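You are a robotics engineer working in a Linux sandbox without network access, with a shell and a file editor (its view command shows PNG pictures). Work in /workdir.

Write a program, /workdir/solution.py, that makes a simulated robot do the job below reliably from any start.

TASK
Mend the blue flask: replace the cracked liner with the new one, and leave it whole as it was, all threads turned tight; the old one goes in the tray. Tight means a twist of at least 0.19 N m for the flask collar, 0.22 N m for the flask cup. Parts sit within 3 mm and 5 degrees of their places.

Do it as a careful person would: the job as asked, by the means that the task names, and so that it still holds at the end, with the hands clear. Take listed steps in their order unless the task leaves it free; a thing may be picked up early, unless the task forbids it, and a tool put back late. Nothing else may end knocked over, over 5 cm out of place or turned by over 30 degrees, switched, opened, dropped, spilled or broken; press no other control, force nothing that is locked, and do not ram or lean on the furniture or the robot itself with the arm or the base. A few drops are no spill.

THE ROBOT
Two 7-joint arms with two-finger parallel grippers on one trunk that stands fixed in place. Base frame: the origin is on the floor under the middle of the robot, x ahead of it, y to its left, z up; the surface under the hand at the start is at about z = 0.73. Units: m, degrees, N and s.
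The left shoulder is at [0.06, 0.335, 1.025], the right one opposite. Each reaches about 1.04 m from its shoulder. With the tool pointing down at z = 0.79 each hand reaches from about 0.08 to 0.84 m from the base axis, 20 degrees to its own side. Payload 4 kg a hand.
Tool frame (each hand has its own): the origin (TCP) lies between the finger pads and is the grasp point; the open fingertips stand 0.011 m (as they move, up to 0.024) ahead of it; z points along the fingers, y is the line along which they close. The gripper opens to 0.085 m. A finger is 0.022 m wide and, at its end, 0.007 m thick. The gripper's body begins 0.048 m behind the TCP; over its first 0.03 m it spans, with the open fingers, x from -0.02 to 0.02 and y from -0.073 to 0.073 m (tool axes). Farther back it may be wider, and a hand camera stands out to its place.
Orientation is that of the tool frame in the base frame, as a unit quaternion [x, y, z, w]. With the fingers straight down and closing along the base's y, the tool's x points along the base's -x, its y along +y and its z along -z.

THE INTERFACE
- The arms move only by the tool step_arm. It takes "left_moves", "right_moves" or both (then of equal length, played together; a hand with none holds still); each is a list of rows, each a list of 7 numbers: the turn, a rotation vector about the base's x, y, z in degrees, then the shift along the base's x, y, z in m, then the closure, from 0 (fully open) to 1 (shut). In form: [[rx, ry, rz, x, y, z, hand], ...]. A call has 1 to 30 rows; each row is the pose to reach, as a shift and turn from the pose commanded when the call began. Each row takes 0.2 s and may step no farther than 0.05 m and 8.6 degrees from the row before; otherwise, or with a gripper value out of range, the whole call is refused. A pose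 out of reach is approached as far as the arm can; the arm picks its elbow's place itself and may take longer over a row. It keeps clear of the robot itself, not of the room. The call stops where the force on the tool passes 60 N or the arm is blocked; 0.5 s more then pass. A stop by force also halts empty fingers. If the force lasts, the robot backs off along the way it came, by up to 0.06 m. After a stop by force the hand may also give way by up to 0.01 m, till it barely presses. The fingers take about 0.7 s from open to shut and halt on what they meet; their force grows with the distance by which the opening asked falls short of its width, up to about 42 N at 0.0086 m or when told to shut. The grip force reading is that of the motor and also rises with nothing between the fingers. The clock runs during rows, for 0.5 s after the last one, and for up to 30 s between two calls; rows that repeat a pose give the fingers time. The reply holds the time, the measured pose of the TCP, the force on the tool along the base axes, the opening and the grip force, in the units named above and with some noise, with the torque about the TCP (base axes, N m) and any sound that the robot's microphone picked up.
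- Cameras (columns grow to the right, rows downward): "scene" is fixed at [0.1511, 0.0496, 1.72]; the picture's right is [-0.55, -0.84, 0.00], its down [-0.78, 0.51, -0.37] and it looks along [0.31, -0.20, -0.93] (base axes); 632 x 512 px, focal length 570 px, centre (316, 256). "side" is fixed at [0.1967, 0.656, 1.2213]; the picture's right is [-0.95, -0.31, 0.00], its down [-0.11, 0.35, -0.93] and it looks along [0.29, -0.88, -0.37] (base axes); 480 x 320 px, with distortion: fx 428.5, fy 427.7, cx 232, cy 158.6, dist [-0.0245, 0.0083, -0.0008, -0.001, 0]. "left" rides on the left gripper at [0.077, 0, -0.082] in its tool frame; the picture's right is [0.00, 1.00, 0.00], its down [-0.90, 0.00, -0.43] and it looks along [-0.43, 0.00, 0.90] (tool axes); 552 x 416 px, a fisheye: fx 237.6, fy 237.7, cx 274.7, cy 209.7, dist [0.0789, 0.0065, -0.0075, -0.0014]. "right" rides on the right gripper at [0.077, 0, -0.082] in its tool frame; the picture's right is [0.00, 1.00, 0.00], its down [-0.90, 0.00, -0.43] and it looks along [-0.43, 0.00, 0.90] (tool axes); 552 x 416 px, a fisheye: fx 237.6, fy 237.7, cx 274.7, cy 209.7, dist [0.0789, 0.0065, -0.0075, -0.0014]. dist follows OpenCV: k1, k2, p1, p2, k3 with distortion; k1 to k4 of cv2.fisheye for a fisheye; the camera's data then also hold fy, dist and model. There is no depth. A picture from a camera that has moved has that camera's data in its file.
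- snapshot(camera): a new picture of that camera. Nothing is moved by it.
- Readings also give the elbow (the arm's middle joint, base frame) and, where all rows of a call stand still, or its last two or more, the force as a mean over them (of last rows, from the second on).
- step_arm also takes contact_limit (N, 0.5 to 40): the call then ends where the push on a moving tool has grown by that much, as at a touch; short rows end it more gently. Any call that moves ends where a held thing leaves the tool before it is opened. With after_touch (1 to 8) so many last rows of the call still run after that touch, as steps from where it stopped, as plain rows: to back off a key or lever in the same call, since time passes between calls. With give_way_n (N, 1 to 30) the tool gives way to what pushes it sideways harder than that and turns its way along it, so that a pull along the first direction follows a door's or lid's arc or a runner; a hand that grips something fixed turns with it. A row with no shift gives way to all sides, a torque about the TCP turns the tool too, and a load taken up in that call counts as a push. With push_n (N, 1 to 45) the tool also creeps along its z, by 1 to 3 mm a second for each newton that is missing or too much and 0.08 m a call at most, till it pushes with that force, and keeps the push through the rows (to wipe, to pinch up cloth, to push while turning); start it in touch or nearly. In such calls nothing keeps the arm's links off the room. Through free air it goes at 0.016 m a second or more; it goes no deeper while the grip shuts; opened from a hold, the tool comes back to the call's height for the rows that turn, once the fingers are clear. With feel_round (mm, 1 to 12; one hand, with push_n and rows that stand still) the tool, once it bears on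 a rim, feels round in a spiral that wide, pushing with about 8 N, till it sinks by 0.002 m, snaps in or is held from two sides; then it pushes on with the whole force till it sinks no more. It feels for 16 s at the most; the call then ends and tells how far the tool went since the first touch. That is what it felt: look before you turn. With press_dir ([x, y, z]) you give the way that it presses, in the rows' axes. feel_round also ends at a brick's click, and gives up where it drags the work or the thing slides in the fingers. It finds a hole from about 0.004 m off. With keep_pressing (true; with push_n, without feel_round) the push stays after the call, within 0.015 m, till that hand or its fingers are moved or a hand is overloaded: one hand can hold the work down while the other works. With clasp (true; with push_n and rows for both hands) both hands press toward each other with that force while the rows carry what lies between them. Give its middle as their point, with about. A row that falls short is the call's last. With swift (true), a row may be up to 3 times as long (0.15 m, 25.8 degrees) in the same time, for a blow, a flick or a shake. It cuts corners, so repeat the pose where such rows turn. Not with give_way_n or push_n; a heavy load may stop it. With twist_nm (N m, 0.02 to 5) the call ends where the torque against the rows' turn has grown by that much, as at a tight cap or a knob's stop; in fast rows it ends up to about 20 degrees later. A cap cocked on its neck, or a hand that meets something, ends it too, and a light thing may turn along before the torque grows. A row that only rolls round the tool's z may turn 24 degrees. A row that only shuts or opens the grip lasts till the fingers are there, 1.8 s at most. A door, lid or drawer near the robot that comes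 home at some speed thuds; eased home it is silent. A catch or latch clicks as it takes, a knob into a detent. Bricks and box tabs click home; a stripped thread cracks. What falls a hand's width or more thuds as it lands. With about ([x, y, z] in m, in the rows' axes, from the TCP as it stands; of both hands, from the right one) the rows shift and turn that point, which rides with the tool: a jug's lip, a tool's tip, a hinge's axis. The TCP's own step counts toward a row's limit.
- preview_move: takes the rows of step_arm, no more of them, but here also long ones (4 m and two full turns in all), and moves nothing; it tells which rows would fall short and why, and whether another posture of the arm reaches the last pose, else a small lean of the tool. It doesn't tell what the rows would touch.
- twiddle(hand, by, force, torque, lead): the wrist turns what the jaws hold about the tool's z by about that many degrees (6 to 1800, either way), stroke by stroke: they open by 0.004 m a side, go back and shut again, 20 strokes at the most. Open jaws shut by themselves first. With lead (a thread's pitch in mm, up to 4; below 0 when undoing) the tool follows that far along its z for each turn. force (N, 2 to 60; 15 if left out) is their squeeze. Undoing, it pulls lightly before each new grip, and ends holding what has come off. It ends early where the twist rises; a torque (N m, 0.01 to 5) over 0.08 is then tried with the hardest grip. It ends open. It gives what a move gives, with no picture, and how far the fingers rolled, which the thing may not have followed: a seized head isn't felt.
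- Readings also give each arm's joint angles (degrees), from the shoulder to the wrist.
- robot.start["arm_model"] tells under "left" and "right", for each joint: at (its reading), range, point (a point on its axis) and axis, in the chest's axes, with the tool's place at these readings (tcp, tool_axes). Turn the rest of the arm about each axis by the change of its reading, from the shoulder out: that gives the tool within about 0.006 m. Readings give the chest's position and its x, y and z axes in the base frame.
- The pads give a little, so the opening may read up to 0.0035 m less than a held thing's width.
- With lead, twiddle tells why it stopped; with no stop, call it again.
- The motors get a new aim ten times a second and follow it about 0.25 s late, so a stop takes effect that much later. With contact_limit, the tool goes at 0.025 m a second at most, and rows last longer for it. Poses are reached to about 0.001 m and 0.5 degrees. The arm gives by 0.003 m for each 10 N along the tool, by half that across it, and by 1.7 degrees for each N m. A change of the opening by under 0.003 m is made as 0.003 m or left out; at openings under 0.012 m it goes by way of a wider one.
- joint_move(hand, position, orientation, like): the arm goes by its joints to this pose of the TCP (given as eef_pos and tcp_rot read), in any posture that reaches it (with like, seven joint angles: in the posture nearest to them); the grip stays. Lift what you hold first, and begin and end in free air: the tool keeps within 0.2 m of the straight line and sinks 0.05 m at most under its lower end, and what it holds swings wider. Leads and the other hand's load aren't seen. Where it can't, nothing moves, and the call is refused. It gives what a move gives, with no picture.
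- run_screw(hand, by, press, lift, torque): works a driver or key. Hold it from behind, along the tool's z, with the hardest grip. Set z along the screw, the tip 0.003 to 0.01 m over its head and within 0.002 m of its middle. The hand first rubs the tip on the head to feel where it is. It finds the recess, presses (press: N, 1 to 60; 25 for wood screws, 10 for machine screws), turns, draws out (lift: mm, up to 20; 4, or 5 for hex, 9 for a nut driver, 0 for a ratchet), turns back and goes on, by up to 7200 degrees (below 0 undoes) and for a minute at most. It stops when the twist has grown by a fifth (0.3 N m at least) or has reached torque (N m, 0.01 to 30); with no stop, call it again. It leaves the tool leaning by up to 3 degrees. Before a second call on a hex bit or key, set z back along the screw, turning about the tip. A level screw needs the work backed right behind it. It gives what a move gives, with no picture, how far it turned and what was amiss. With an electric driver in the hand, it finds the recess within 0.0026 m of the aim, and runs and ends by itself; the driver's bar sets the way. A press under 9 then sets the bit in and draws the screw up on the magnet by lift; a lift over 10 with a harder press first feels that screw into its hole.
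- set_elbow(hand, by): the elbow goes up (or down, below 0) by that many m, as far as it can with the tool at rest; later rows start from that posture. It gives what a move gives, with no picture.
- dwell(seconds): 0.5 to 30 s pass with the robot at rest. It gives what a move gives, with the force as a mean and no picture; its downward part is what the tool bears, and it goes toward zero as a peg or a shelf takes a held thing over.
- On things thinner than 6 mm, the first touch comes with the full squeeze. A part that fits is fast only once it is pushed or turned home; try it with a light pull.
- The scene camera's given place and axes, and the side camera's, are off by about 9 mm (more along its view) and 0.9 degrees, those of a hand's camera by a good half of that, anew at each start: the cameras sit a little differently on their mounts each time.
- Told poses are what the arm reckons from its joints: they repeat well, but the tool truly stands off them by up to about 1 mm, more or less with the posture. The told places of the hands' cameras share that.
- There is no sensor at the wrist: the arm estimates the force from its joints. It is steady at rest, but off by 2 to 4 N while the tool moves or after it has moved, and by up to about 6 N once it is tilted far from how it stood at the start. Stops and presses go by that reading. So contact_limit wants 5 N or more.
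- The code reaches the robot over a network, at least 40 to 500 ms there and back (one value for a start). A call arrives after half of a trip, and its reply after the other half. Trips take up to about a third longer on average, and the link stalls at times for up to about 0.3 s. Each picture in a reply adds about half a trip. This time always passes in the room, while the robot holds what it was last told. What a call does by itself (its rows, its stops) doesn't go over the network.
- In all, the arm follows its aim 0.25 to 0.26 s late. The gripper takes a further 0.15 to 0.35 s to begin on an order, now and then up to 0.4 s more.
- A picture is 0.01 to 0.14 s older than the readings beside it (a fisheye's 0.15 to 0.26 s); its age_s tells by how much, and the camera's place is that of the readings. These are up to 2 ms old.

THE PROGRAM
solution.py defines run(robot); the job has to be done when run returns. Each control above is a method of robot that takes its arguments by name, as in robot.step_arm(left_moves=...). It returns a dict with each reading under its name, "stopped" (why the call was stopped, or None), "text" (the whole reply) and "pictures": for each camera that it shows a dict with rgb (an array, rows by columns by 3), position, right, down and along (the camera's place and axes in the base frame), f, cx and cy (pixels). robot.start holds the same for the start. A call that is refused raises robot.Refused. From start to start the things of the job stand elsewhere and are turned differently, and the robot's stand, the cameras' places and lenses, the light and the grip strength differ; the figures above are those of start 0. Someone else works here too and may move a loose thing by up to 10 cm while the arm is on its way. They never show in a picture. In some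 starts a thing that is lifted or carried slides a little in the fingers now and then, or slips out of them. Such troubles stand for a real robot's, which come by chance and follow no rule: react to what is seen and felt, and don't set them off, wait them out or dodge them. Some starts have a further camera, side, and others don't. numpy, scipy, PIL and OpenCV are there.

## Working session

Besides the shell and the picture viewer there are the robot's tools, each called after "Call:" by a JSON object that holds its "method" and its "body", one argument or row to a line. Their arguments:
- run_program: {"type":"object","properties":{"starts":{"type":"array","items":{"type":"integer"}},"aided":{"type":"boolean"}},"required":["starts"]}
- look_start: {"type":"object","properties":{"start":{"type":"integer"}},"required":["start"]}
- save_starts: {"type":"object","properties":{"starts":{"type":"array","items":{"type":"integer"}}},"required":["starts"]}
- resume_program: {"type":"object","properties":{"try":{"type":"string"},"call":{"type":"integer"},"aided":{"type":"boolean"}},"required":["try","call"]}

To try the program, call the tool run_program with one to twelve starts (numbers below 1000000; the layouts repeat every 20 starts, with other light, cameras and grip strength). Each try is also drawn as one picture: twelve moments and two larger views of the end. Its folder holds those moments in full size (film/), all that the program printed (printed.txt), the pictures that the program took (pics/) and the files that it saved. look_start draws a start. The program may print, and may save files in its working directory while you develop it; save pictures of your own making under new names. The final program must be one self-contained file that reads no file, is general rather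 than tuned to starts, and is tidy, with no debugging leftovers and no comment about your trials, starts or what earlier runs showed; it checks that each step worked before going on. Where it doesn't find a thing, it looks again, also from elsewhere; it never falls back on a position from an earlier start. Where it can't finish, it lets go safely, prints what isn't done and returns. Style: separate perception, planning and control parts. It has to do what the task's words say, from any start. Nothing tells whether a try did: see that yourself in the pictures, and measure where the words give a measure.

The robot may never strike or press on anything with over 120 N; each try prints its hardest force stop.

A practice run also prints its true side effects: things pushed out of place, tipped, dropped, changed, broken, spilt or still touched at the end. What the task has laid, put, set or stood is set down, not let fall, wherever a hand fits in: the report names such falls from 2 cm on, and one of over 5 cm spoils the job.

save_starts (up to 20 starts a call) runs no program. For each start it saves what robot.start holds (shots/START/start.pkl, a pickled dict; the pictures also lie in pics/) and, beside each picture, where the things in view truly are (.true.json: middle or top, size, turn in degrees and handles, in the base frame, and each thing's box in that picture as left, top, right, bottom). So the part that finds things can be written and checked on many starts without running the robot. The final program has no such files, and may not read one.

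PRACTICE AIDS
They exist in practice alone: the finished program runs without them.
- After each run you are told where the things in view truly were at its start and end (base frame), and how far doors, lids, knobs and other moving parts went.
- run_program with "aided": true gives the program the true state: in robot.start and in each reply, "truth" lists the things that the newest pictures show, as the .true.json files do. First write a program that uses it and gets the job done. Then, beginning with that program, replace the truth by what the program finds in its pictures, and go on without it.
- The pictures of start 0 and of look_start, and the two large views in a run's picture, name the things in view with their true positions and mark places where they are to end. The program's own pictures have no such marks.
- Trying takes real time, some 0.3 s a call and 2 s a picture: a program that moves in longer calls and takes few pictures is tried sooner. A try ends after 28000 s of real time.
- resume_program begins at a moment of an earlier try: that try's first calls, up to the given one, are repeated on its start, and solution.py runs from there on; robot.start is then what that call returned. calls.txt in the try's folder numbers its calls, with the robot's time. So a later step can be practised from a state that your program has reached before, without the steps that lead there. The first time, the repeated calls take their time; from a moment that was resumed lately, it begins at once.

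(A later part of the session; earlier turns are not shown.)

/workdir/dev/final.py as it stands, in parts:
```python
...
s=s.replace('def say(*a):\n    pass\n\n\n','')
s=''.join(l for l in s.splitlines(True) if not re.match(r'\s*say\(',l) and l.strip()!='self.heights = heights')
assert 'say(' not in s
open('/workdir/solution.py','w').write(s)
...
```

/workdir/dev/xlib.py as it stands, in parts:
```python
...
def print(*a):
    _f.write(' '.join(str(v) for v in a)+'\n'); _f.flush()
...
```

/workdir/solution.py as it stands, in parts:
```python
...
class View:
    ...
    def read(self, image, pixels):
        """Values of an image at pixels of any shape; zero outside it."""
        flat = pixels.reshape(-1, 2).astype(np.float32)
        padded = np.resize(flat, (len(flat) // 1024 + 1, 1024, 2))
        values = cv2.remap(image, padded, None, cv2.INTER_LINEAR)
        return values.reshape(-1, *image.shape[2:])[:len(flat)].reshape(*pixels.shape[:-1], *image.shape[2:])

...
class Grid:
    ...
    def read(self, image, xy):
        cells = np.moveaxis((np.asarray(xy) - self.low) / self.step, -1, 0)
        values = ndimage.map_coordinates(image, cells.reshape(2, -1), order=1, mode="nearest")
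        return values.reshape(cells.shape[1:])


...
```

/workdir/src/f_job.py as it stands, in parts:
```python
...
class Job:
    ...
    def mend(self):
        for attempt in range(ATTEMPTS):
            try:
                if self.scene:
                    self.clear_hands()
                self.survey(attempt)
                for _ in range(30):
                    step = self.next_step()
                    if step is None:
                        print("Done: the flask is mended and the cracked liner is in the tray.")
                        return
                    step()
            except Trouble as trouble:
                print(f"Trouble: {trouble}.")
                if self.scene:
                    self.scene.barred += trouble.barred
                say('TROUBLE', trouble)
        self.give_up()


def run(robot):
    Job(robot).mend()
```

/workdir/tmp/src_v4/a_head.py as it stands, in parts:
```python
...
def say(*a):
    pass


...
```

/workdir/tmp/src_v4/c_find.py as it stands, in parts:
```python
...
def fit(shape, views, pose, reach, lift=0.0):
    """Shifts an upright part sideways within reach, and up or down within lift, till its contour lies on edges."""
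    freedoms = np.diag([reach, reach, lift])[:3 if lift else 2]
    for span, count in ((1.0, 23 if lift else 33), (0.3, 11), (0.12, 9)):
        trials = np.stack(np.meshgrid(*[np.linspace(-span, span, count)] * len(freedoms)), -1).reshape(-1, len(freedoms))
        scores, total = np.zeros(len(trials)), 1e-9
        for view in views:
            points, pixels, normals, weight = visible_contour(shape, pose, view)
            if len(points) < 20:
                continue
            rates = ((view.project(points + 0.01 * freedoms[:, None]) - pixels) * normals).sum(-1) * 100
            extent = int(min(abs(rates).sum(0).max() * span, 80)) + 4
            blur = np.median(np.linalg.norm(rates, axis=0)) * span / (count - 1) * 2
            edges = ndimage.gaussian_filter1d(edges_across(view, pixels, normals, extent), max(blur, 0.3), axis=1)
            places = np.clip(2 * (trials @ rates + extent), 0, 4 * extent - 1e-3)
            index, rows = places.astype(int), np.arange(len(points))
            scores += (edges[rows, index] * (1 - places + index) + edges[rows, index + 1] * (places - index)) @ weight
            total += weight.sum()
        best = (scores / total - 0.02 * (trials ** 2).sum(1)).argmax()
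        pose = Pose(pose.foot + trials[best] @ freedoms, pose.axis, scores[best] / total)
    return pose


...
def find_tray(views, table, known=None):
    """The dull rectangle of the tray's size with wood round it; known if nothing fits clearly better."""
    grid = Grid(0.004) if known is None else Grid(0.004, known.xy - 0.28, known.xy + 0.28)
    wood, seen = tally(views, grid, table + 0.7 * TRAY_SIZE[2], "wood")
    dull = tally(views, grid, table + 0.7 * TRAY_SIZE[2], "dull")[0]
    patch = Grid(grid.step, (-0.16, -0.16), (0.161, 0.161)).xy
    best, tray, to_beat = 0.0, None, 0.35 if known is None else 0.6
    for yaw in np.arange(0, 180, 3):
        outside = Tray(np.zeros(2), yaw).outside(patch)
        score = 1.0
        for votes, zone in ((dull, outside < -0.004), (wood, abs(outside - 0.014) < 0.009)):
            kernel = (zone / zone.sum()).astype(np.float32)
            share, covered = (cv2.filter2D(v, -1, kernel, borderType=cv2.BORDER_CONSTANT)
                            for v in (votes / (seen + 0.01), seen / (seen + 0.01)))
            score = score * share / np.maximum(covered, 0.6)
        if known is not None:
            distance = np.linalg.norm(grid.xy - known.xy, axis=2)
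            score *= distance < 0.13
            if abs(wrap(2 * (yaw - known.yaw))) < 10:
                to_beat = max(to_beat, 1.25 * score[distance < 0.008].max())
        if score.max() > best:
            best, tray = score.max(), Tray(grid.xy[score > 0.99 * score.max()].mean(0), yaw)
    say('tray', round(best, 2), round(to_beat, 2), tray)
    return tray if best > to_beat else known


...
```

```bash
cd /workdir; python - <<'EOF'
p='src/c_find.py'; s=open(p).read()
s=s.replace("""        trials = np.stack(np.meshgrid(*[np.linspace(-span, span, count)] * len(freedoms)), -1).reshape(-1, len(freedoms))
""","""        steps = [np.linspace(-span, span, count)] * len(freedoms)
        trials = np.stack(np.meshgrid(*steps), -1).reshape(-1, len(freedoms))
""")
s=s.replace("""
                            for v in (votes / (seen + 0.01), seen / (seen + 0.01)))""","""
                              for v in (votes / (seen + 0.01), seen / (seen + 0.01)))""")
s=s.replace("        self.heights = heights\n","")
open(p,'w').write(s)
p='src/f_job.py'; s=open(p).read()
s=s.replace("""                say('TROUBLE', trouble)
""","""                say('TROUBLE', trouble)
            except (IndexError, ValueError) as error:
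                print(f"Trouble: no sense can be made of what is seen ({error}).")
                say('TROUBLE CRASH', error)
""")
open(p,'w').write(s)
EOF
python dev/final.py; python -c "import solution"; sed -n 1255,1300p solution.py; tail -45 solution.py; cp solution.py tmp/final_v1.py
```

```text
1742 lines
        return self.load_pose.foot[2] - floor


# ======================================================================================
# The job
# ======================================================================================

ATTEMPTS = 12
STROKE = 210.0              # of the wrist when it turns a thread
TIGHT, FIRM = 0.45, 0.75    # N m, with a wide margin over what either thread needs


class Job:
    """Works step by step from what is known of the scene; after a trouble it clears its hands and looks anew."""

    def __init__(self, robot):
        self.rig = Rig(robot)
        self.left, self.right = self.rig.left, self.rig.right
        self.scene = None
        self.home = None            # where the flask belongs
        self.secured = 0            # how many parts of the assembly are checked to be in place
        self.stowed = False         # whether the old liner is checked to be in the tray

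    # ---- looking

    def tour(self, attempt):
        """Pictures of the table from many sides, taken with both hands."""
        hands, views = (self.left, self.right), []
        for hand in hands:
            position, roll = hand.position + 0.02 * UP, -100 * hand.arm.side
            hand.change_posture(position, hand.arm.down(position, roll), hand.arm.upright_joints(position, roll))
        for poses in zip(*(hand.arm.survey_poses(attempt) for hand in hands)):
            self.rig.move(dict(zip(hands, poses)), settle=True)
            views += [hand.look() for hand in hands]
        self.rig.move({hand: hand.arm.rest_pose() for hand in hands})
        return views

    def survey(self, attempt):
        views = self.tour(attempt)
        if self.scene is None:
            for hand in (self.left, self.right):
                hand.camera.wood = learn_wood([view for view in views if view.camera is hand.camera])
            table, patches = calibrate(views)
            if patches < 200:
                raise Trouble("the table top is not seen well enough")
            scene = read_scene(views, table, [OLD_LINER, COLLAR, STOPPER, CUP], {})
                hand.set_gap(FULL_GAP)
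            else:
                if scene.hold:
                    self.release_flask()
                hand.go(*SIDEWAYS_REST)

    def give_up(self):
        """Lets go of everything as gently as it can, and tells what is not done."""
        scene = self.scene
        for hand in (self.right, self.left) if scene else ():
            with suppress(Trouble):
                if hand.points_down and hand.load and hand.load.part not in scene.fitted:
                    hand.lower(scene.table)
                    self.let_go(hand)
        with suppress(Trouble):
            if scene:
                self.clear_hands()
        for part in ASSEMBLY[self.secured:]:
            print(f"Not done: the {part.name} is not known to be in place on the flask.")
        if not self.stowed:
            print("Not done: the cracked liner is not known to be in the tray.")

    def mend(self):
        for attempt in range(ATTEMPTS):
            try:
                if self.scene:
                    self.clear_hands()
                self.survey(attempt)
                for _ in range(30):
                    step = self.next_step()
                    if step is None:
                        print("Done: the flask is mended and the cracked liner is in the tray.")
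                        return
                    step()
            except Trouble as trouble:
                print(f"Trouble: {trouble}.")
                if self.scene:
                    self.scene.barred += trouble.barred
            except (IndexError, ValueError) as error:
                print(f"Trouble: no sense can be made of what is seen ({error}).")
        self.give_up()


def run(robot):
    Job(robot).mend()
```

Call:
{"method": "run_program", "body": {
  "starts": [300,301,302,303,304,305,306,307,308,309,310,311],
  "aided": false
}}

```text
start 300: the program ran to its end; ended at 581 s after 315 calls; force stops 0; side effects: none; picture: runs/034_start300/film.png
truly, at the start (base frame, m): flask casing middle [0.593, -0.05, 0.805], turned -63.0 degrees; new liner middle [0.469, 0.129, 0.817], turned -103.0 degrees; flask cup middle [0.593, -0.05, 0.896], turned -63.0 degrees; tray top [0.515, -0.29, 0.734], turned -90.0 degrees; tray middle [0.515, -0.29, 0.745], turned -90.0 degrees; lemon box middle [0.565, 0.305, 0.739], turned -4.0 degrees; teal mailer right inner wall middle [0.445, 0.408, 0.731], turned to -0.0 degrees (shut 90.0, open 0.0); lime box middle [0.585, 0.385, 0.739], turned 3.0 degrees
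truly, at the end (base frame, m): flask casing middle [0.593, -0.05, 0.805], turned -63.0 degrees; new liner middle [0.593, -0.05, 0.825], turned 129.0 degrees; flask cup middle [0.593, -0.05, 0.896], turned 25.0 degrees; cracked liner middle [0.516, -0.294, 0.821], turned 5.0 degrees; tray top [0.515, -0.29, 0.734], turned -90.0 degrees; lemon box middle [0.565, 0.305, 0.739], turned -4.0 degrees; tray middle [0.515, -0.29, 0.745], turned -90.0 degrees; leaflet middle [0.787, -0.216, 0.863], turned -88.0 degrees; lime box middle [0.585, 0.385, 0.739], turned 3.0 degrees
truly, parts that move: teal mailer right inner wall turns from 90 (shut) to 0 (open) degrees: -0 at the start, -0 to -0 on the way, -0 at the end; teal mailer right wall top turns from 90 (shut) to 0 (open) degrees: -0 at the start, -0 to -0 on the way, -0 at the end; teal mailer right outer wall turns from 90 (shut) to 0 (open) degrees: -0 at the start, -0 to -0 on the way, -0 at the end; teal mailer right front ear turns from 90 (shut) to 0 (open) degrees: -0 at the start, -0 to -0 on the way, -0 at the end; teal mailer right back ear turns from 90 (shut) to 0 (open) degrees: 0 at the start, 0 to 0 on the way, 0 at the end; teal mailer right lid wing turns from 90 (shut) to 0 (open) degrees: 0 at the start, 0 to 0 on the way, 0 at the end
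Done: the flask is mended and the cracked liner is in the tray.

start 301: the program ran to its end; ended at 583 s after 315 calls; force stops 0; side effects: none; picture: runs/034_start301/film.png
truly, at the start (base frame, m): flask casing middle [0.311, 0.143, 0.805], turned -142.0 degrees; new liner middle [0.428, 0.115, 0.817], turned -56.0 degrees; flask cup middle [0.311, 0.143, 0.896], turned -142.0 degrees; tray top [0.464, -0.04, 0.734], turned 83.0 degrees; tray middle [0.464, -0.04, 0.745], turned 83.0 degrees; lemon box middle [0.465, 0.405, 0.739], turned -4.0 degrees; lime box middle [0.485, 0.485, 0.739], turned 3.0 degrees
truly, at the end (base frame, m): flask casing middle [0.311, 0.144, 0.805], turned -143.0 degrees; new liner middle [0.311, 0.144, 0.825], turned -167.0 degrees; flask cup middle [0.311, 0.144, 0.896], turned -54.0 degrees; cracked liner middle [0.464, -0.04, 0.821], turned -78.0 degrees; tray top [0.464, -0.04, 0.734], turned 83.0 degrees; lemon box middle [0.465, 0.405, 0.739], turned -4.0 degrees; teal mailer right inner wall middle [0.345, 0.508, 0.731], turned to -0.0 degrees (shut 90.0, open 0.0); teal mailer right wall top middle [0.345, 0.535, 0.731], turned to -0.0 degrees (shut 90.0, open 0.0); lime box middle [0.485, 0.485, 0.739], turned 3.0 degrees; teal mailer right outer wall middle [0.345, 0.562, 0.731], turned to -0.0 degrees (shut 90.0, open 0.0); teal mailer right front ear middle [0.273, 0.569, 0.731], turned to -0.0 degrees (shut 90.0, open 0.0); teal mailer right back ear middle [0.417, 0.569, 0.731], turned to 0.0 degrees (shut 90.0, open 0.0); tray middle [0.464, -0.04, 0.745], turned 83.0 degrees
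truly, parts that move: teal mailer right inner wall turns from 90 (shut) to 0 (open) degrees: -0 at the start, -0 to -0 on the way, -0 at the end; teal mailer right wall top turns from 90 (shut) to 0 (open) degrees: -0 at the start, -0 to -0 on the way, -0 at the end; teal mailer right outer wall turns from 90 (shut) to 0 (open) degrees: -0 at the start, -0 to -0 on the way, -0 at the end; teal mailer right front ear turns from 90 (shut) to 0 (open) degrees: -0 at the start, -0 to -0 on the way, -0 at the end; teal mailer right back ear turns from 90 (shut) to 0 (open) degrees: 0 at the start, 0 to 0 on the way, 0 at the end; teal mailer right lid wing turns from 90 (shut) to 0 (open) degrees: 0 at the start, 0 to 0 on the way, 0 at the end; teal mailer front wall turns from 90 (shut) to 0 (open) degrees: 0 at the start, 0 to 0 on the way, 0 at the end; teal mailer back wall turns from 90 (shut) to 0 (open) degrees: -0 at the start, -0 to -0 on the way, -0 at the end
Done: the flask is mended and the cracked liner is in the tray.

start 302: the program ran to its end; ended at 822 s after 404 calls; force stops 0; side effects: none; picture: runs/034_start302/film.png
truly, at the start (base frame, m): flask casing middle [0.514, 0.096, 0.805], turned -117.0 degrees; new liner middle [0.464, 0.196, 0.817], turned -163.0 degrees; flask cup middle [0.514, 0.096, 0.896], turned -117.0 degrees; tray top [0.415, -0.19, 0.734], turned -90.0 degrees; tray middle [0.415, -0.19, 0.745], turned -90.0 degrees; lemon box middle [0.465, 0.405, 0.739], turned -4.0 degrees; lime box middle [0.485, 0.485, 0.739], turned 3.0 degrees; teal mailer right inner wall middle [0.345, 0.508, 0.731], turned to -0.0 degrees (shut 90.0, open 0.0); teal mailer right wall top middle [0.345, 0.535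, 0.731], turned to -0.0 degrees (shut 90.0, open 0.0); teal mailer right back ear middle [0.417, 0.569, 0.731], turned to 0.0 degrees (shut 90.0, open 0.0); teal mailer right outer wall middle [0.345, 0.562, 0.731], turned to -0.0 degrees (shut 90.0, open 0.0); leaflet middle [0.75, 0.125, 0.863], turned -96.0 degrees; teal mailer right lid wing middle [0.493, 0.577, 0.731], turned to 0.0 degrees (shut 90.0, open 0.0)
truly, at the end (base frame, m): flask casing middle [0.512, 0.097, 0.805], turned -126.0 degrees; new liner middle [0.512, 0.097, 0.825], turned 34.0 degrees; flask cup middle [0.512, 0.097, 0.896], turned -33.0 degrees; cracked liner middle [0.412, -0.191, 0.821], turned 68.0 degrees; tray top [0.415, -0.19, 0.734], turned -90.0 degrees; lemon box middle [0.465, 0.405, 0.739], turned -4.0 degrees; leaflet middle [0.75, 0.125, 0.863], turned -96.0 degrees; tray middle [0.415, -0.19, 0.745], turned -90.0 degrees; lime box middle [0.485, 0.485, 0.739], turned 3.0 degrees; teal mailer right inner wall middle [0.345, 0.508, 0.731], turned to -0.0 degrees (shut 90.0, open 0.0); teal mailer right wall top middle [0.345, 0.535, 0.731], turned to -0.0 degrees (shut 90.0, open 0.0); teal mailer right back ear middle [0.417, 0.569, 0.731], turned to 0.0 degrees (shut 90.0, open 0.0); teal mailer right lid wing middle [0.493, 0.577, 0.731], turned to 0.0 degrees (shut 90.0, open 0.0)
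truly, parts that move: teal mailer right inner wall turns from 90 (shut) to 0 (open) degrees: -0 at the start, -0 to -0 on the way, -0 at the end; teal mailer right wall top turns from 90 (shut) to 0 (open) degrees: -0 at the start, -0 to -0 on the way, -0 at the end; teal mailer right back ear turns from 90 (shut) to 0 (open) degrees: 0 at the start, 0 to 0 on the way, 0 at the end; teal mailer right outer wall turns from 90 (shut) to 0 (open) degrees: -0 at the start, -0 to -0 on the way, -0 at the end; teal mailer right lid wing turns from 90 (shut) to 0 (open) degrees: 0 at the start, 0 to 0 on the way, 0 at the end; teal mailer right front ear turns from 90 (shut) to 0 (open) degrees: -0 at the start, -0 to -0 on the way, -0 at the end
Trouble: the flask has moved in the left hand.
Done: the flask is mended and the cracked liner is in the tray.

start 303: the program ran to its end; ended at 609 s after 320 calls; force stops 0; side effects: none; picture: runs/034_start303/film.png
truly, at the start (base frame, m): flask casing middle [0.468, -0.076, 0.805], turned -37.0 degrees; new liner middle [0.589, -0.082, 0.817], turned -54.0 degrees; flask cup middle [0.468, -0.076, 0.896], turned -37.0 degrees; tray top [0.465, -0.29, 0.734], turned -90.0 degrees; tray middle [0.465, -0.29, 0.745], turned -90.0 degrees; lemon box middle [0.515, 0.305, 0.739], turned -4.0 degrees; leaflet middle [0.755, 0.014, 0.863], turned -88.0 degrees
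truly, at the end (base frame, m): flask casing middle [0.468, -0.072, 0.805], turned -45.0 degrees; new liner middle [0.468, -0.072, 0.825], turned -163.0 degrees; flask cup middle [0.468, -0.072, 0.896], turned 47.0 degrees; cracked liner middle [0.466, -0.292, 0.821], turned 27.0 degrees; leaflet middle [0.755, 0.014, 0.863], turned -88.0 degrees; tray middle [0.465, -0.29, 0.745], turned -90.0 degrees; lemon box middle [0.515, 0.305, 0.739], turned -4.0 degrees; lime box middle [0.535, 0.385, 0.739], turned 3.0 degrees
truly, parts that move: teal mailer right inner wall turns from 90 (shut) to 0 (open) degrees: -0 at the start, -0 to -0 on the way, -0 at the end; teal mailer right wall top turns from 90 (shut) to 0 (open) degrees: -0 at the start, -0 to -0 on the way, -0 at the end; teal mailer right outer wall turns from 90 (shut) to 0 (open) degrees: -0 at the start, -0 to -0 on the way, -0 at the end; teal mailer right back ear turns from 90 (shut) to 0 (open) degrees: 0 at the start, 0 to 0 on the way, 0 at the end; teal mailer right front ear turns from 90 (shut) to 0 (open) degrees: -0 at the start, -0 to -0 on the way, -0 at the end; teal mailer right lid wing turns from 90 (shut) to 0 (open) degrees: 0 at the start, 0 to 0 on the way, 0 at the end
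Done: the flask is mended and the cracked liner is in the tray.

start 304: the program ran to its end; ended at 710 s after 356 calls; force stops 0; side effects: none; picture: runs/034_start304/film.png
truly, at the start (base frame, m): flask casing middle [0.604, 0.167, 0.805], turned -80.0 degrees; new liner middle [0.696, 0.273, 0.817], turned -92.0 degrees; flask cup middle [0.604, 0.167, 0.896], turned -80.0 degrees; tray top [0.477, -0.038, 0.734], turned -168.0 degrees; tray middle [0.477, -0.038, 0.745], turned -168.0 degrees; lemon box middle [0.565, 0.405, 0.739], turned -4.0 degrees; lime box middle [0.585, 0.485, 0.739], turned 3.0 degrees; teal mailer right inner wall middle [0.445, 0.508, 0.731], turned to -0.0 degrees (shut 90.0, open 0.0); teal mailer right wall top middle [0.445, 0.535, 0.731], turned to -0.0 degrees (shut 90.0, open 0.0); teal mailer right outer wall middle [0.445, 0.562, 0.731], turned to -0.0 degrees (shut 90.0, open 0.0)
truly, at the end (base frame, m): flask casing middle [0.605, 0.167, 0.805], turned -87.0 degrees; new liner middle [0.605, 0.167, 0.825], turned 149.0 degrees; flask cup middle [0.605, 0.167, 0.896], turned 7.0 degrees; cracked liner middle [0.476, -0.038, 0.821], turned -11.0 degrees; tray top [0.477, -0.038, 0.734], turned -168.0 degrees; lemon box middle [0.565, 0.405, 0.739], turned -4.0 degrees; lime box middle [0.585, 0.485, 0.739], turned 3.0 degrees; teal mailer right inner wall middle [0.445, 0.508, 0.731], turned to -0.0 degrees (shut 90.0, open 0.0); teal mailer right wall top middle [0.445, 0.535, 0.731], turned to -0.0 degrees (shut 90.0, open 0.0); teal mailer right lid wing middle [0.593, 0.577, 0.731], turned to 0.0 degrees (shut 90.0, open 0.0); teal mailer right outer wall middle [0.445, 0.562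, 0.731], turned to -0.0 degrees (shut 90.0, open 0.0); tray middle [0.477, -0.038, 0.745], turned -168.0 degrees; teal mailer right front ear middle [0.373, 0.569, 0.731], turned to -0.0 degrees (shut 90.0, open 0.0)
truly, parts that move: teal mailer right inner wall turns from 90 (shut) to 0 (open) degrees: -0 at the start, -0 to -0 on the way, -0 at the end; teal mailer right wall top turns from 90 (shut) to 0 (open) degrees: -0 at the start, -0 to -0 on the way, -0 at the end; teal mailer right outer wall turns from 90 (shut) to 0 (open) degrees: -0 at the start, -0 to -0 on the way, -0 at the end; teal mailer right lid wing turns from 90 (shut) to 0 (open) degrees: 0 at the start, 0 to 0 on the way, 0 at the end; teal mailer right back ear turns from 90 (shut) to 0 (open) degrees: 0 at the start, 0 to 0 on the way, 0 at the end; teal mailer tuck flap turns from 90 (shut) to 0 (open) degrees: -0 at the start, -0 to -0 on the way, -0 at the end; teal mailer lid turns from 90 (shut) to 0 (open) degrees: -0 at the start, -0 to -0 on the way, -0 at the end; teal mailer right front ear turns from 90 (shut) to 0 (open) degrees: -0 at the start, -0 to -0 on the way, -0 at the end
Done: the flask is mended and the cracked liner is in the tray.

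start 305: the program ran to its end; ended at 632 s after 335 calls; force stops 0; side effects: none; picture: runs/034_start305/film.png
truly, at the start (base frame, m): flask casing middle [0.453, 0.132, 0.805], turned -162.0 degrees; new liner middle [0.33, 0.096, 0.817], turned -113.0 degrees; flask cup middle [0.453, 0.132, 0.896], turned -162.0 degrees; tray top [0.415, -0.19, 0.734], turned -90.0 degrees; tray middle [0.415, -0.19, 0.745], turned -90.0 degrees; leaflet middle [0.672, 0.068, 0.863], turned -96.0 degrees
truly, at the end (base frame, m): flask casing middle [0.452, 0.13, 0.805], turned -166.0 degrees; new liner middle [0.453, 0.13, 0.825], turned 140.0 degrees; flask cup middle [0.452, 0.13, 0.896], turned -79.0 degrees; cracked liner middle [0.415, -0.193, 0.821], turned -93.0 degrees; lemon box middle [0.465, 0.405, 0.739], turned -4.0 degrees; leaflet middle [0.672, 0.068, 0.863], turned -96.0 degrees; tray middle [0.415, -0.19, 0.745], turned -90.0 degrees; teal mailer right inner wall middle [0.345, 0.508, 0.731], turned to -0.0 degrees (shut 90.0, open 0.0); teal mailer right wall top middle [0.345, 0.535, 0.731], turned to -0.0 degrees (shut 90.0, open 0.0); teal mailer right outer wall middle [0.345, 0.562, 0.731], turned to -0.0 degrees (shut 90.0, open 0.0); teal mailer right front ear middle [0.273, 0.569, 0.731], turned to -0.0 degrees (shut 90.0, open 0.0)
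truly, parts that move: teal mailer right inner wall turns from 90 (shut) to 0 (open) degrees: -0 at the start, -0 to -0 on the way, -0 at the end; teal mailer right wall top turns from 90 (shut) to 0 (open) degrees: -0 at the start, -0 to -0 on the way, -0 at the end; teal mailer right back ear turns from 90 (shut) to 0 (open) degrees: 0 at the start, 0 to 0 on the way, 0 at the end; teal mailer right outer wall turns from 90 (shut) to 0 (open) degrees: -0 at the start, -0 to -0 on the way, -0 at the end; teal mailer right lid wing turns from 90 (shut) to 0 (open) degrees: 0 at the start, 0 to 0 on the way, 0 at the end; teal mailer right front ear turns from 90 (shut) to 0 (open) degrees: -0 at the start, -0 to -0 on the way, -0 at the end
Done: the flask is mended and the cracked liner is in the tray.

start 306: the program ran to its end; ended at 673 s after 352 calls; force stops 0; side effects: none; picture: runs/034_start306/film.png
truly, at the start (base frame, m): flask casing middle [0.438, 0.033, 0.805], turned -127.0 degrees; new liner middle [0.569, 0.217, 0.817], turned -35.0 degrees; flask cup middle [0.438, 0.033, 0.896], turned -127.0 degrees; tray top [0.565, -0.24, 0.734], turned -90.0 degrees; tray middle [0.565, -0.24, 0.745], turned -90.0 degrees; lemon box middle [0.615, 0.355, 0.739], turned -4.0 degrees; teal mailer right inner wall middle [0.495, 0.458, 0.731], turned to -0.0 degrees (shut 90.0, open 0.0)
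truly, at the end (base frame, m): flask casing middle [0.435, 0.033, 0.805], turned -136.0 degrees; new liner middle [0.434, 0.032, 0.825], turned -141.0 degrees; flask cup middle [0.435, 0.033, 0.896], turned -44.0 degrees; cracked liner middle [0.566, -0.239, 0.821], turned -66.0 degrees; lemon box middle [0.615, 0.355, 0.739], turned -4.0 degrees; tray middle [0.565, -0.24, 0.745], turned -90.0 degrees; teal mailer right inner wall middle [0.495, 0.458, 0.731], turned to -0.0 degrees (shut 90.0, open 0.0); teal mailer right wall top middle [0.495, 0.485, 0.731], turned to -0.0 degrees (shut 90.0, open 0.0)
truly, parts that move: teal mailer right inner wall turns from 90 (shut) to 0 (open) degrees: -0 at the start, -0 to -0 on the way, -0 at the end; teal mailer right wall top turns from 90 (shut) to 0 (open) degrees: -0 at the start, -0 to -0 on the way, -0 at the end; teal mailer right outer wall turns from 90 (shut) to 0 (open) degrees: -0 at the start, -0 to -0 on the way, -0 at the end; teal mailer right back ear turns from 90 (shut) to 0 (open) degrees: 0 at the start, 0 to 0 on the way, 0 at the end; teal mailer right front ear turns from 90 (shut) to 0 (open) degrees: -0 at the start, -0 to -0 on the way, -0 at the end; teal mailer right lid wing turns from 90 (shut) to 0 (open) degrees: 0 at the start, 0 to 0 on the way, 0 at the end; teal mailer back wall turns from 90 (shut) to 0 (open) degrees: -0 at the start, -0 to -0 on the way, -0 at the end
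Done: the flask is mended and the cracked liner is in the tray.

start 307: the program ran to its end; ended at 661 s after 352 calls; force stops 0; side effects: none; picture: runs/034_start307/film.png
truly, at the start (base frame, m): flask casing middle [0.494, 0.02, 0.805], turned -11.0 degrees; new liner middle [0.4, 0.175, 0.817], turned -158.0 degrees; flask cup middle [0.494, 0.02, 0.896], turned -11.0 degrees; tray top [0.415, -0.19, 0.734], turned -90.0 degrees; leaflet middle [0.716, 0.073, 0.863], turned -91.0 degrees; lemon box middle [0.465, 0.405, 0.739], turned -4.0 degrees; tray middle [0.415, -0.19, 0.745], turned -90.0 degrees
truly, at the end (base frame, m): flask casing middle [0.493, 0.021, 0.805], turned -10.0 degrees; new liner middle [0.493, 0.02, 0.825], turned 87.0 degrees; flask cup middle [0.493, 0.021, 0.896], turned 78.0 degrees; cracked liner middle [0.417, -0.191, 0.821], turned 64.0 degrees; leaflet middle [0.716, 0.073, 0.863], turned -91.0 degrees; lemon box middle [0.465, 0.405, 0.739], turned -4.0 degrees; tray middle [0.415, -0.19, 0.745], turned -90.0 degrees; lime box middle [0.485, 0.485, 0.739], turned 3.0 degrees
truly, parts that move: teal mailer right inner wall turns from 90 (shut) to 0 (open) degrees: -0 at the start, -0 to -0 on the way, -0 at the end; teal mailer right wall top turns from 90 (shut) to 0 (open) degrees: -0 at the start, -0 to -0 on the way, -0 at the end; teal mailer right outer wall turns from 90 (shut) to 0 (open) degrees: -0 at the start, -0 to -0 on the way, -0 at the end; teal mailer right back ear turns from 90 (shut) to 0 (open) degrees: 0 at the start, 0 to 0 on the way, 0 at the end; teal mailer right lid wing turns from 90 (shut) to 0 (open) degrees: 0 at the start, 0 to 0 on the way, 0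 at the end
Done: the flask is mended and the cracked liner is in the tray.

start 308: the program ran to its end; ended at 771 s after 360 calls; force stops 0; side effects: none; picture: runs/034_start308/film.png
truly, at the start (base frame, m): flask casing middle [0.36, 0.012, 0.805], turned -123.0 degrees; new liner middle [0.416, 0.187, 0.817], turned 169.0 degrees; flask cup middle [0.36, 0.012, 0.896], turned -123.0 degrees; tray top [0.415, -0.19, 0.734], turned -90.0 degrees; tray middle [0.415, -0.19, 0.745], turned -90.0 degrees
truly, at the end (base frame, m): flask casing middle [0.358, 0.012, 0.805], turned -120.0 degrees; new liner middle [0.358, 0.012, 0.825], turned 72.0 degrees; flask cup middle [0.358, 0.012, 0.896], turned -34.0 degrees; cracked liner middle [0.418, -0.193, 0.821], turned -59.0 degrees; tray top [0.415, -0.19, 0.734], turned -90.0 degrees; tray middle [0.415, -0.19, 0.745], turned -90.0 degrees; lemon box middle [0.465, 0.405, 0.739], turned -4.0 degrees; lime box middle [0.485, 0.485, 0.739], turned 3.0 degrees
truly, parts that move: teal mailer right inner wall turns from 90 (shut) to 0 (open) degrees: -0 at the start, -0 to -0 on the way, -0 at the end; teal mailer right wall top turns from 90 (shut) to 0 (open) degrees: -0 at the start, -0 to -0 on the way, -0 at the end; teal mailer right back ear turns from 90 (shut) to 0 (open) degrees: 0 at the start, 0 to 0 on the way, 0 at the end; teal mailer right outer wall turns from 90 (shut) to 0 (open) degrees: -0 at the start, -0 to -0 on the way, -0 at the end; teal mailer right lid wing turns from 90 (shut) to 0 (open) degrees: 0 at the start, 0 to 0 on the way, 0 at the end; teal mailer right front ear turns from 90 (shut) to 0 (open) degrees: -0 at the start, -0 to -0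 on the way, -0 at the end
Done: the flask is mended and the cracked liner is in the tray.

start 309: the program ran to its end; ended at 676 s after 363 calls; force stops 0; side effects: none; picture: runs/034_start309/film.png
truly, at the start (base frame, m): flask casing middle [0.416, 0.105, 0.805], turned -72.0 degrees; new liner middle [0.551, 0.118, 0.817], turned -117.0 degrees; flask cup middle [0.416, 0.105, 0.896], turned -72.0 degrees; tray top [0.515, -0.19, 0.734], turned -90.0 degrees; tray middle [0.515, -0.19, 0.745], turned -90.0 degrees; lemon box middle [0.565, 0.405, 0.739], turned -4.0 degrees; teal mailer right inner wall middle [0.445, 0.508, 0.731], turned to -0.0 degrees (shut 90.0, open 0.0); lime box middle [0.585, 0.485, 0.739], turned 3.0 degrees; teal mailer right wall top middle [0.445, 0.535, 0.731], turned to -0.0 degrees (shut 90.0, open 0.0); teal mailer right outer wall middle [0.445, 0.562, 0.731], turned to -0.0 degrees (shut 90.0, open 0.0)
truly, at the end (base frame, m): flask casing middle [0.415, 0.105, 0.805], turned -68.0 degrees; new liner middle [0.414, 0.105, 0.825], turned 141.0 degrees; flask cup middle [0.415, 0.105, 0.896], turned 18.0 degrees; cracked liner middle [0.518, -0.188, 0.821], turned -10.0 degrees; lemon box middle [0.565, 0.405, 0.739], turned -4.0 degrees; tray middle [0.515, -0.19, 0.745], turned -90.0 degrees; teal mailer right inner wall middle [0.445, 0.508, 0.731], turned to -0.0 degrees (shut 90.0, open 0.0); teal mailer right wall top middle [0.445, 0.535, 0.731], turned to -0.0 degrees (shut 90.0, open 0.0); lime box middle [0.585, 0.485, 0.739], turned 3.0 degrees; teal mailer right outer wall middle [0.445, 0.562, 0.731], turned to -0.0 degrees (shut 90.0, open 0.0); teal mailer right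 front ear middle [0.372, 0.569, 0.731], turned to -0.0 degrees (shut 90.0, open 0.0)
truly, parts that move: teal mailer right inner wall turns from 90 (shut) to 0 (open) degrees: -0 at the start, -0 to -0 on the way, -0 at the end; teal mailer right wall top turns from 90 (shut) to 0 (open) degrees: -0 at the start, -0 to -0 on the way, -0 at the end; teal mailer right outer wall turns from 90 (shut) to 0 (open) degrees: -0 at the start, -0 to -0 on the way, -0 at the end; teal mailer right front ear turns from 90 (shut) to 0 (open) degrees: -0 at the start, -0 to -0 on the way, -0 at the end; teal mailer right back ear turns from 90 (shut) to 0 (open) degrees: 0 at the start, 0 to 0 on the way, 0 at the end; teal mailer right lid wing turns from 90 (shut) to 0 (open) degrees: 0 at the start, 0 to 0 on the way, 0 at the end
Done: the flask is mended and the cracked liner is in the tray.

start 310: the program ran to its end; ended at 621 s after 339 calls; force stops 0; side effects: none; picture: runs/034_start310/film.png
truly, at the start (base frame, m): flask casing middle [0.385, 0.064, 0.805], turned -71.0 degrees; new liner middle [0.482, 0.164, 0.817], turned -47.0 degrees; flask cup middle [0.385, 0.064, 0.896], turned -71.0 degrees; tray top [0.468, -0.137, 0.734], turned -27.0 degrees; lemon box middle [0.465, 0.305, 0.739], turned -4.0 degrees; tray middle [0.468, -0.137, 0.745], turned -27.0 degrees; lime box middle [0.485, 0.385, 0.739], turned 3.0 degrees; teal mailer right inner wall middle [0.345, 0.408, 0.731], turned to -0.0 degrees (shut 90.0, open 0.0); teal mailer right back ear middle [0.417, 0.469, 0.731], turned to 0.0 degrees (shut 90.0, open 0.0); teal mailer right wall top middle [0.345, 0.435, 0.731], turned to -0.0 degrees (shut 90.0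, open 0.0); teal mailer right lid wing middle [0.493, 0.477, 0.731], turned to 0.0 degrees (shut 90.0, open 0.0); teal mailer right outer wall middle [0.345, 0.462, 0.731], turned to -0.0 degrees (shut 90.0, open 0.0); leaflet middle [0.751, -0.19, 0.863], turned -91.0 degrees; teal mailer right front ear middle [0.273, 0.469, 0.731], turned to -0.0 degrees (shut 90.0, open 0.0); teal mailer back wall middle [0.419, 0.57, 0.731], turned to -0.0 degrees (shut 90.0, open 0.0); teal mailer lid middle [0.492, 0.57, 0.731], turned to -0.0 degrees (shut 90.0, open 0.0)
truly, at the end (base frame, m): flask casing middle [0.383, 0.064, 0.805], turned -76.0 degrees; new liner middle [0.383, 0.063, 0.825], turned 178.0 degrees; flask cup middle [0.383, 0.064, 0.896], turned 30.0 degrees; cracked liner middle [0.467, -0.138, 0.821], turned -8.0 degrees; lemon box middle [0.465, 0.305, 0.739], turned -4.0 degrees; lime box middle [0.485, 0.385, 0.739], turned 3.0 degrees; teal mailer right inner wall middle [0.345, 0.408, 0.731], turned to -0.0 degrees (shut 90.0, open 0.0); teal mailer right wall top middle [0.345, 0.435, 0.731], turned to -0.0 degrees (shut 90.0, open 0.0); teal mailer right outer wall middle [0.345, 0.462, 0.731], turned to -0.0 degrees (shut 90.0, open 0.0); tray middle [0.468, -0.137, 0.745], turned -27.0 degrees; teal mailer right back ear middle [0.417, 0.469, 0.731], turned to 0.0 degrees (shut 90.0, open 0.0); teal mailer right front ear middle [0.273, 0.469, 0.731], turned to -0.0 degrees (shut 90.0, open 0.0); teal mailer right lid wing middle [0.493, 0.477, 0.731], turned to 0.0 degrees (shut 90.0, open 0.0)
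truly, parts that move: teal mailer right inner wall turns from 90 (shut) to 0 (open) degrees: -0 at the start, -0 to -0 on the way, -0 at the end; teal mailer right back ear turns from 90 (shut) to 0 (open) degrees: 0 at the start, 0 to 0 on the way, 0 at the end; teal mailer right wall top turns from 90 (shut) to 0 (open) degrees: -0 at the start, -0 to -0 on the way, -0 at the end; teal mailer right lid wing turns from 90 (shut) to 0 (open) degrees: 0 at the start, 0 to 0 on the way, 0 at the end; teal mailer right outer wall turns from 90 (shut) to 0 (open) degrees: -0 at the start, -0 to -0 on the way, -0 at the end; teal mailer right front ear turns from 90 (shut) to 0 (open) degrees: -0 at the start, -0 to -0 on the way, -0 at the end; teal mailer back wall turns from 90 (shut) to 0 (open) degrees: -0 at the start, -0 to -0 on the way, -0 at the end; teal mailer lid turns from 90 (shut) to 0 (open) degrees: -0 at the start, -0 to -0 on the way, -0 at the end
Done: the flask is mended and the cracked liner is in the tray.

start 311: the program ran to its end; ended at 770 s after 356 calls; force stops 0; side effects: none; picture: runs/034_start311/film.png
truly, at the start (base frame, m): flask casing middle [0.618, 0.045, 0.805], turned -73.0 degrees; new liner middle [0.496, 0.075, 0.817], turned 47.0 degrees; flask cup middle [0.618, 0.045, 0.896], turned -73.0 degrees; tray top [0.515, -0.19, 0.734], turned -90.0 degrees; tray middle [0.515, -0.19, 0.745], turned -90.0 degrees
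truly, at the end (base frame, m): flask casing middle [0.619, 0.046, 0.805], turned -76.0 degrees; new liner middle [0.619, 0.046, 0.825], turned 24.0 degrees; flask cup middle [0.619, 0.046, 0.896], turned 14.0 degrees; cracked liner middle [0.517, -0.192, 0.821], turned 111.0 degrees; tray top [0.515, -0.19, 0.734], turned -90.0 degrees; leaflet middle [0.847, 0.014, 0.863], turned -95.0 degrees; lemon box middle [0.565, 0.405, 0.739], turned -4.0 degrees; tray middle [0.515, -0.19, 0.745], turned -90.0 degrees; lime box middle [0.585, 0.485, 0.739], turned 3.0 degrees
truly, parts that move: teal mailer right inner wall turns from 90 (shut) to 0 (open) degrees: -0 at the start, -0 to -0 on the way, -0 at the end; teal mailer right wall top turns from 90 (shut) to 0 (open) degrees: -0 at the start, -0 to -0 on the way, -0 at the end; teal mailer right outer wall turns from 90 (shut) to 0 (open) degrees: -0 at the start, -0 to -0 on the way, -0 at the end
Done: the flask is mended and the cracked liner is in the tray.
```

View /workdir/runs/034_start302/film.png

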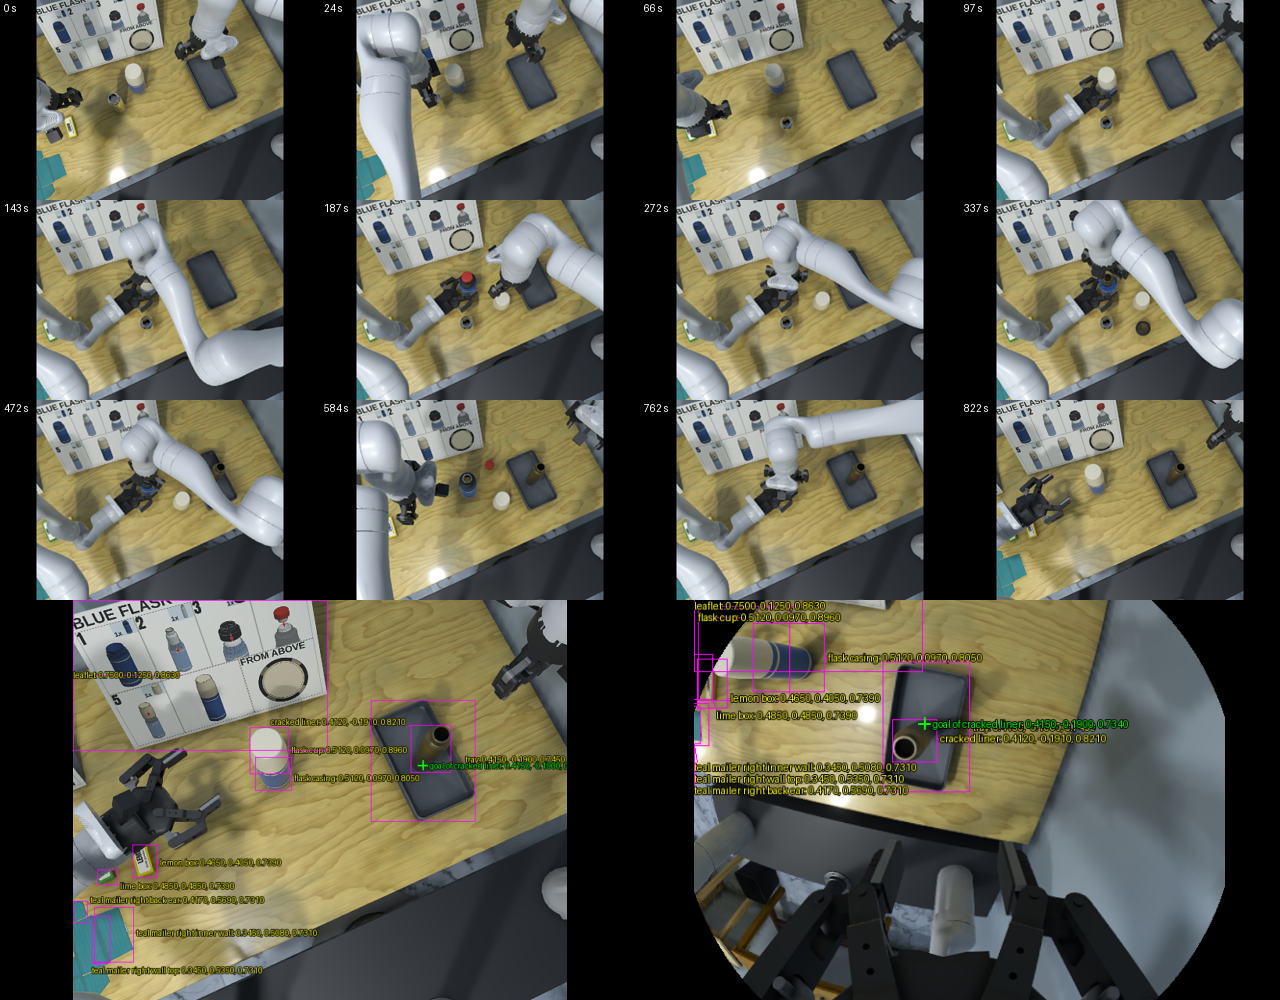

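```bash
cd /workdir; ls runs/034_start302 runs/034_start302/pics | head -100 | tr '\n' ' '; echo; sed -n 1,5p runs/034_start302/calls.txt | cut -c1-300; grep -n "joint_move" runs/034_start302/calls.txt | cut -c1-200
```

```text
runs/034_start302: calls.txt film film.png pics printed.txt solution.py  runs/034_start302/pics: 000_left.json 000_left.png 000_right.json 000_right.png 000_scene.json 000_scene.png 000_side.json 000_side.png 006_left.json 006_left.png 007_right.json 007_right.png 009_left.json 009_left.png 011_right.json 011_right.png 013_left.json 013_left.png 014_right.json 014_right.png 017_left.json 017_left.png 018_right.json 018_right.png 020_left.json 020_left.png 021_right.json 021_right.png 027_left.json 027_left.png 029_left.json 029_left.png 034_left.json 034_left.png 038_left.json 038_left.png 049_right.json 049_right.png 050_left.json 050_left.png 053_left.json 053_left.png 055_left.json 055_left.png 059_left.json 059_left.png 066_left.json 066_left.png 070_left.json 070_left.png 074_right.json 074_right.png 078_right.json 078_right.png 079_left.json 079_left.png 080_left.json 080_left.png 100_right.json 100_right.png 107_right.json 107_right.png 116_right.json 116_right.png 120_right.json 120_right.png 121_left.json 121_left.png 126_right.json 126_right.png 132_right.json 132_right.png 140_right.json 140_right.png 144_right.json 144_right.png 145_left.json 145_left.png 146_left.json 146_left.png 171_right.json 171_right.png 176_right.json 176_right.png 185_right.json 185_right.png 189_right.json 189_right.png 190_left.json 190_left.png 195_right.json 
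1 6.4 s joint_move
2 9.4 s joint_move
3 12.2 s step_arm
4 12.5 s snapshot
5 13.0 s snapshot
1:1 6.4 s joint_move
2:2 9.4 s joint_move
36:36 78.1 s joint_move
272:272 577.1 s joint_move
273:273 583.5 s joint_move
290:290 619.1 s joint_move
```

```bash
cd /workdir/runs/034_start302; ls pics/*left.png | tr '\n' ' '; echo; sed -n 255,273p calls.txt | tr '\n' ';'; python - <<'EOF'
import cv2,glob,numpy as np
f=sorted(glob.glob('pics/*left.png'))
pick=[x for x in f if 68<=int(x[5:8])<=70]+[x for x in f if int(x[5:8])<272][-3:]
print(pick)
im=[cv2.putText(cv2.imread(x),x[5:8],(10,30),0,1,(0,255,0),2) for x in pick]
cv2.imwrite('/workdir/tmp/v.png',np.vstack([np.hstack(im[:2]),np.hstack(im[2:4])]))
EOF
```

```text
pics/000_left.png pics/006_left.png pics/009_left.png pics/013_left.png pics/017_left.png pics/020_left.png pics/027_left.png pics/029_left.png pics/034_left.png pics/038_left.png pics/050_left.png pics/053_left.png pics/055_left.png pics/059_left.png pics/066_left.png pics/070_left.png pics/079_left.png pics/080_left.png pics/121_left.png pics/145_left.png pics/146_left.png pics/190_left.png pics/213_left.png pics/228_left.png pics/240_left.png pics/254_left.png pics/300_left.png pics/307_left.png pics/319_left.png pics/322_left.png pics/325_left.png pics/328_left.png pics/331_left.png pics/338_left.png pics/340_left.png pics/342_left.png pics/345_left.png pics/352_left.png pics/368_left.png pics/378_left.png pics/391_left.png pics/432_left.png pics/448_left.png pics/451_left.png 
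255 537.9 s dwell;256 539.3 s step_arm;257 541.1 s step_arm;258 541.4 s snapshot;259 545.0 s step_arm;260 545.3 s snapshot;261 550.3 s step_arm;262 551.9 s step_arm;263 552.2 s snapshot;264 552.6 s snapshot;265 554.2 s step_arm;266 557.3 s step_arm;267 558.8 s step_arm;268 560.2 s step_arm;269 562.6 s step_arm;270 564.8 s step_arm;271 566.6 s step_arm;272 577.1 s joint_move;273 583.5 s joint_move;['pics/070_left.png', 'pics/228_left.png', 'pics/240_left.png', 'pics/254_left.png']
```

View /workdir/tmp/v.png

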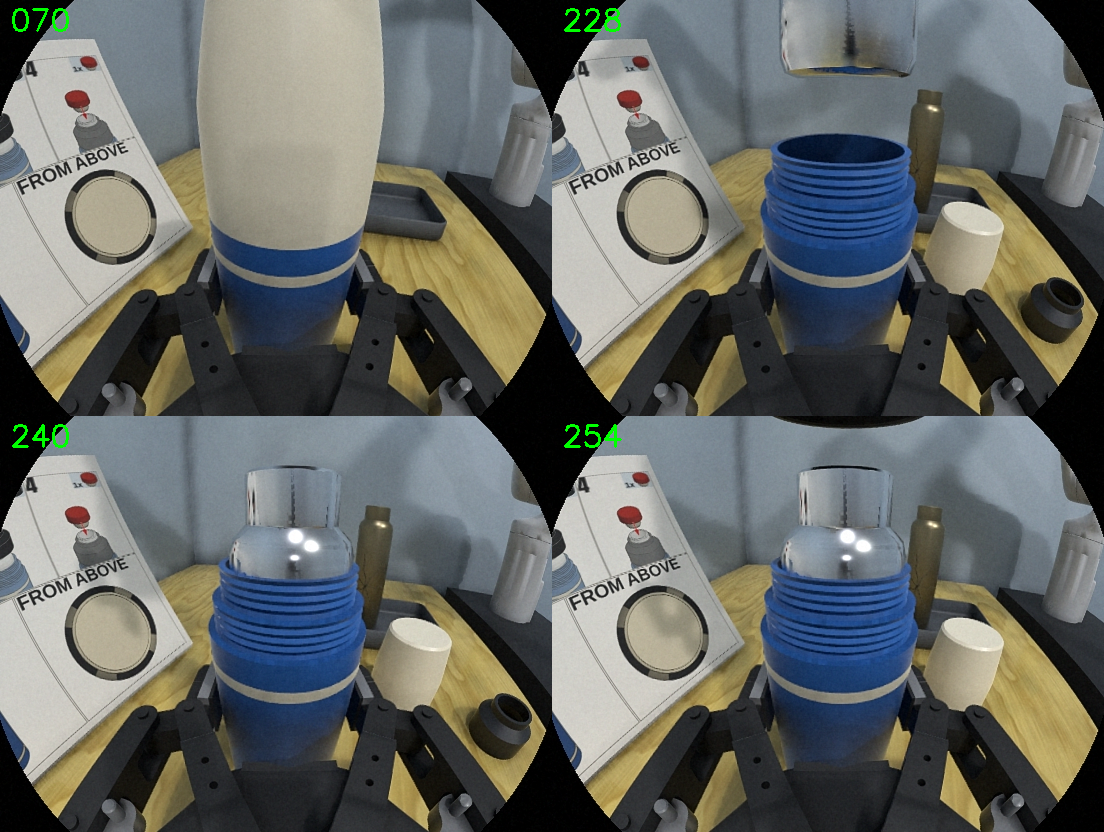

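```bash
cd /workdir/runs/034_start302; python - <<'EOF'
import cv2,glob,numpy as np
pick=['pics/%s_left.png'%n for n in ('254','300','307','352')]
im=[cv2.putText(cv2.imread(x),x[5:8],(10,30),0,1,(0,255,0),2) for x in pick]
cv2.imwrite('/workdir/tmp/v.png',np.vstack([np.hstack(im[:2]),np.hstack(im[2:4])]))
EOF
cat pics/307_left.json | head -c 600
```

```text
{"position": [0.4579, 0.132, 0.895], "right": [-0.9682, -0.2503, 0.0013], "down": [-0.12, 0.4596, -0.88], "along": [0.2197, -0.8522, -0.4749], "f": 237.6, "cx": 274.7, "cy": 209.7, "fy": 237.7, "dist": [0.0789, 0.0065, -0.0075, -0.0014], "model": "fisheye", "age_s": 0.214}
```

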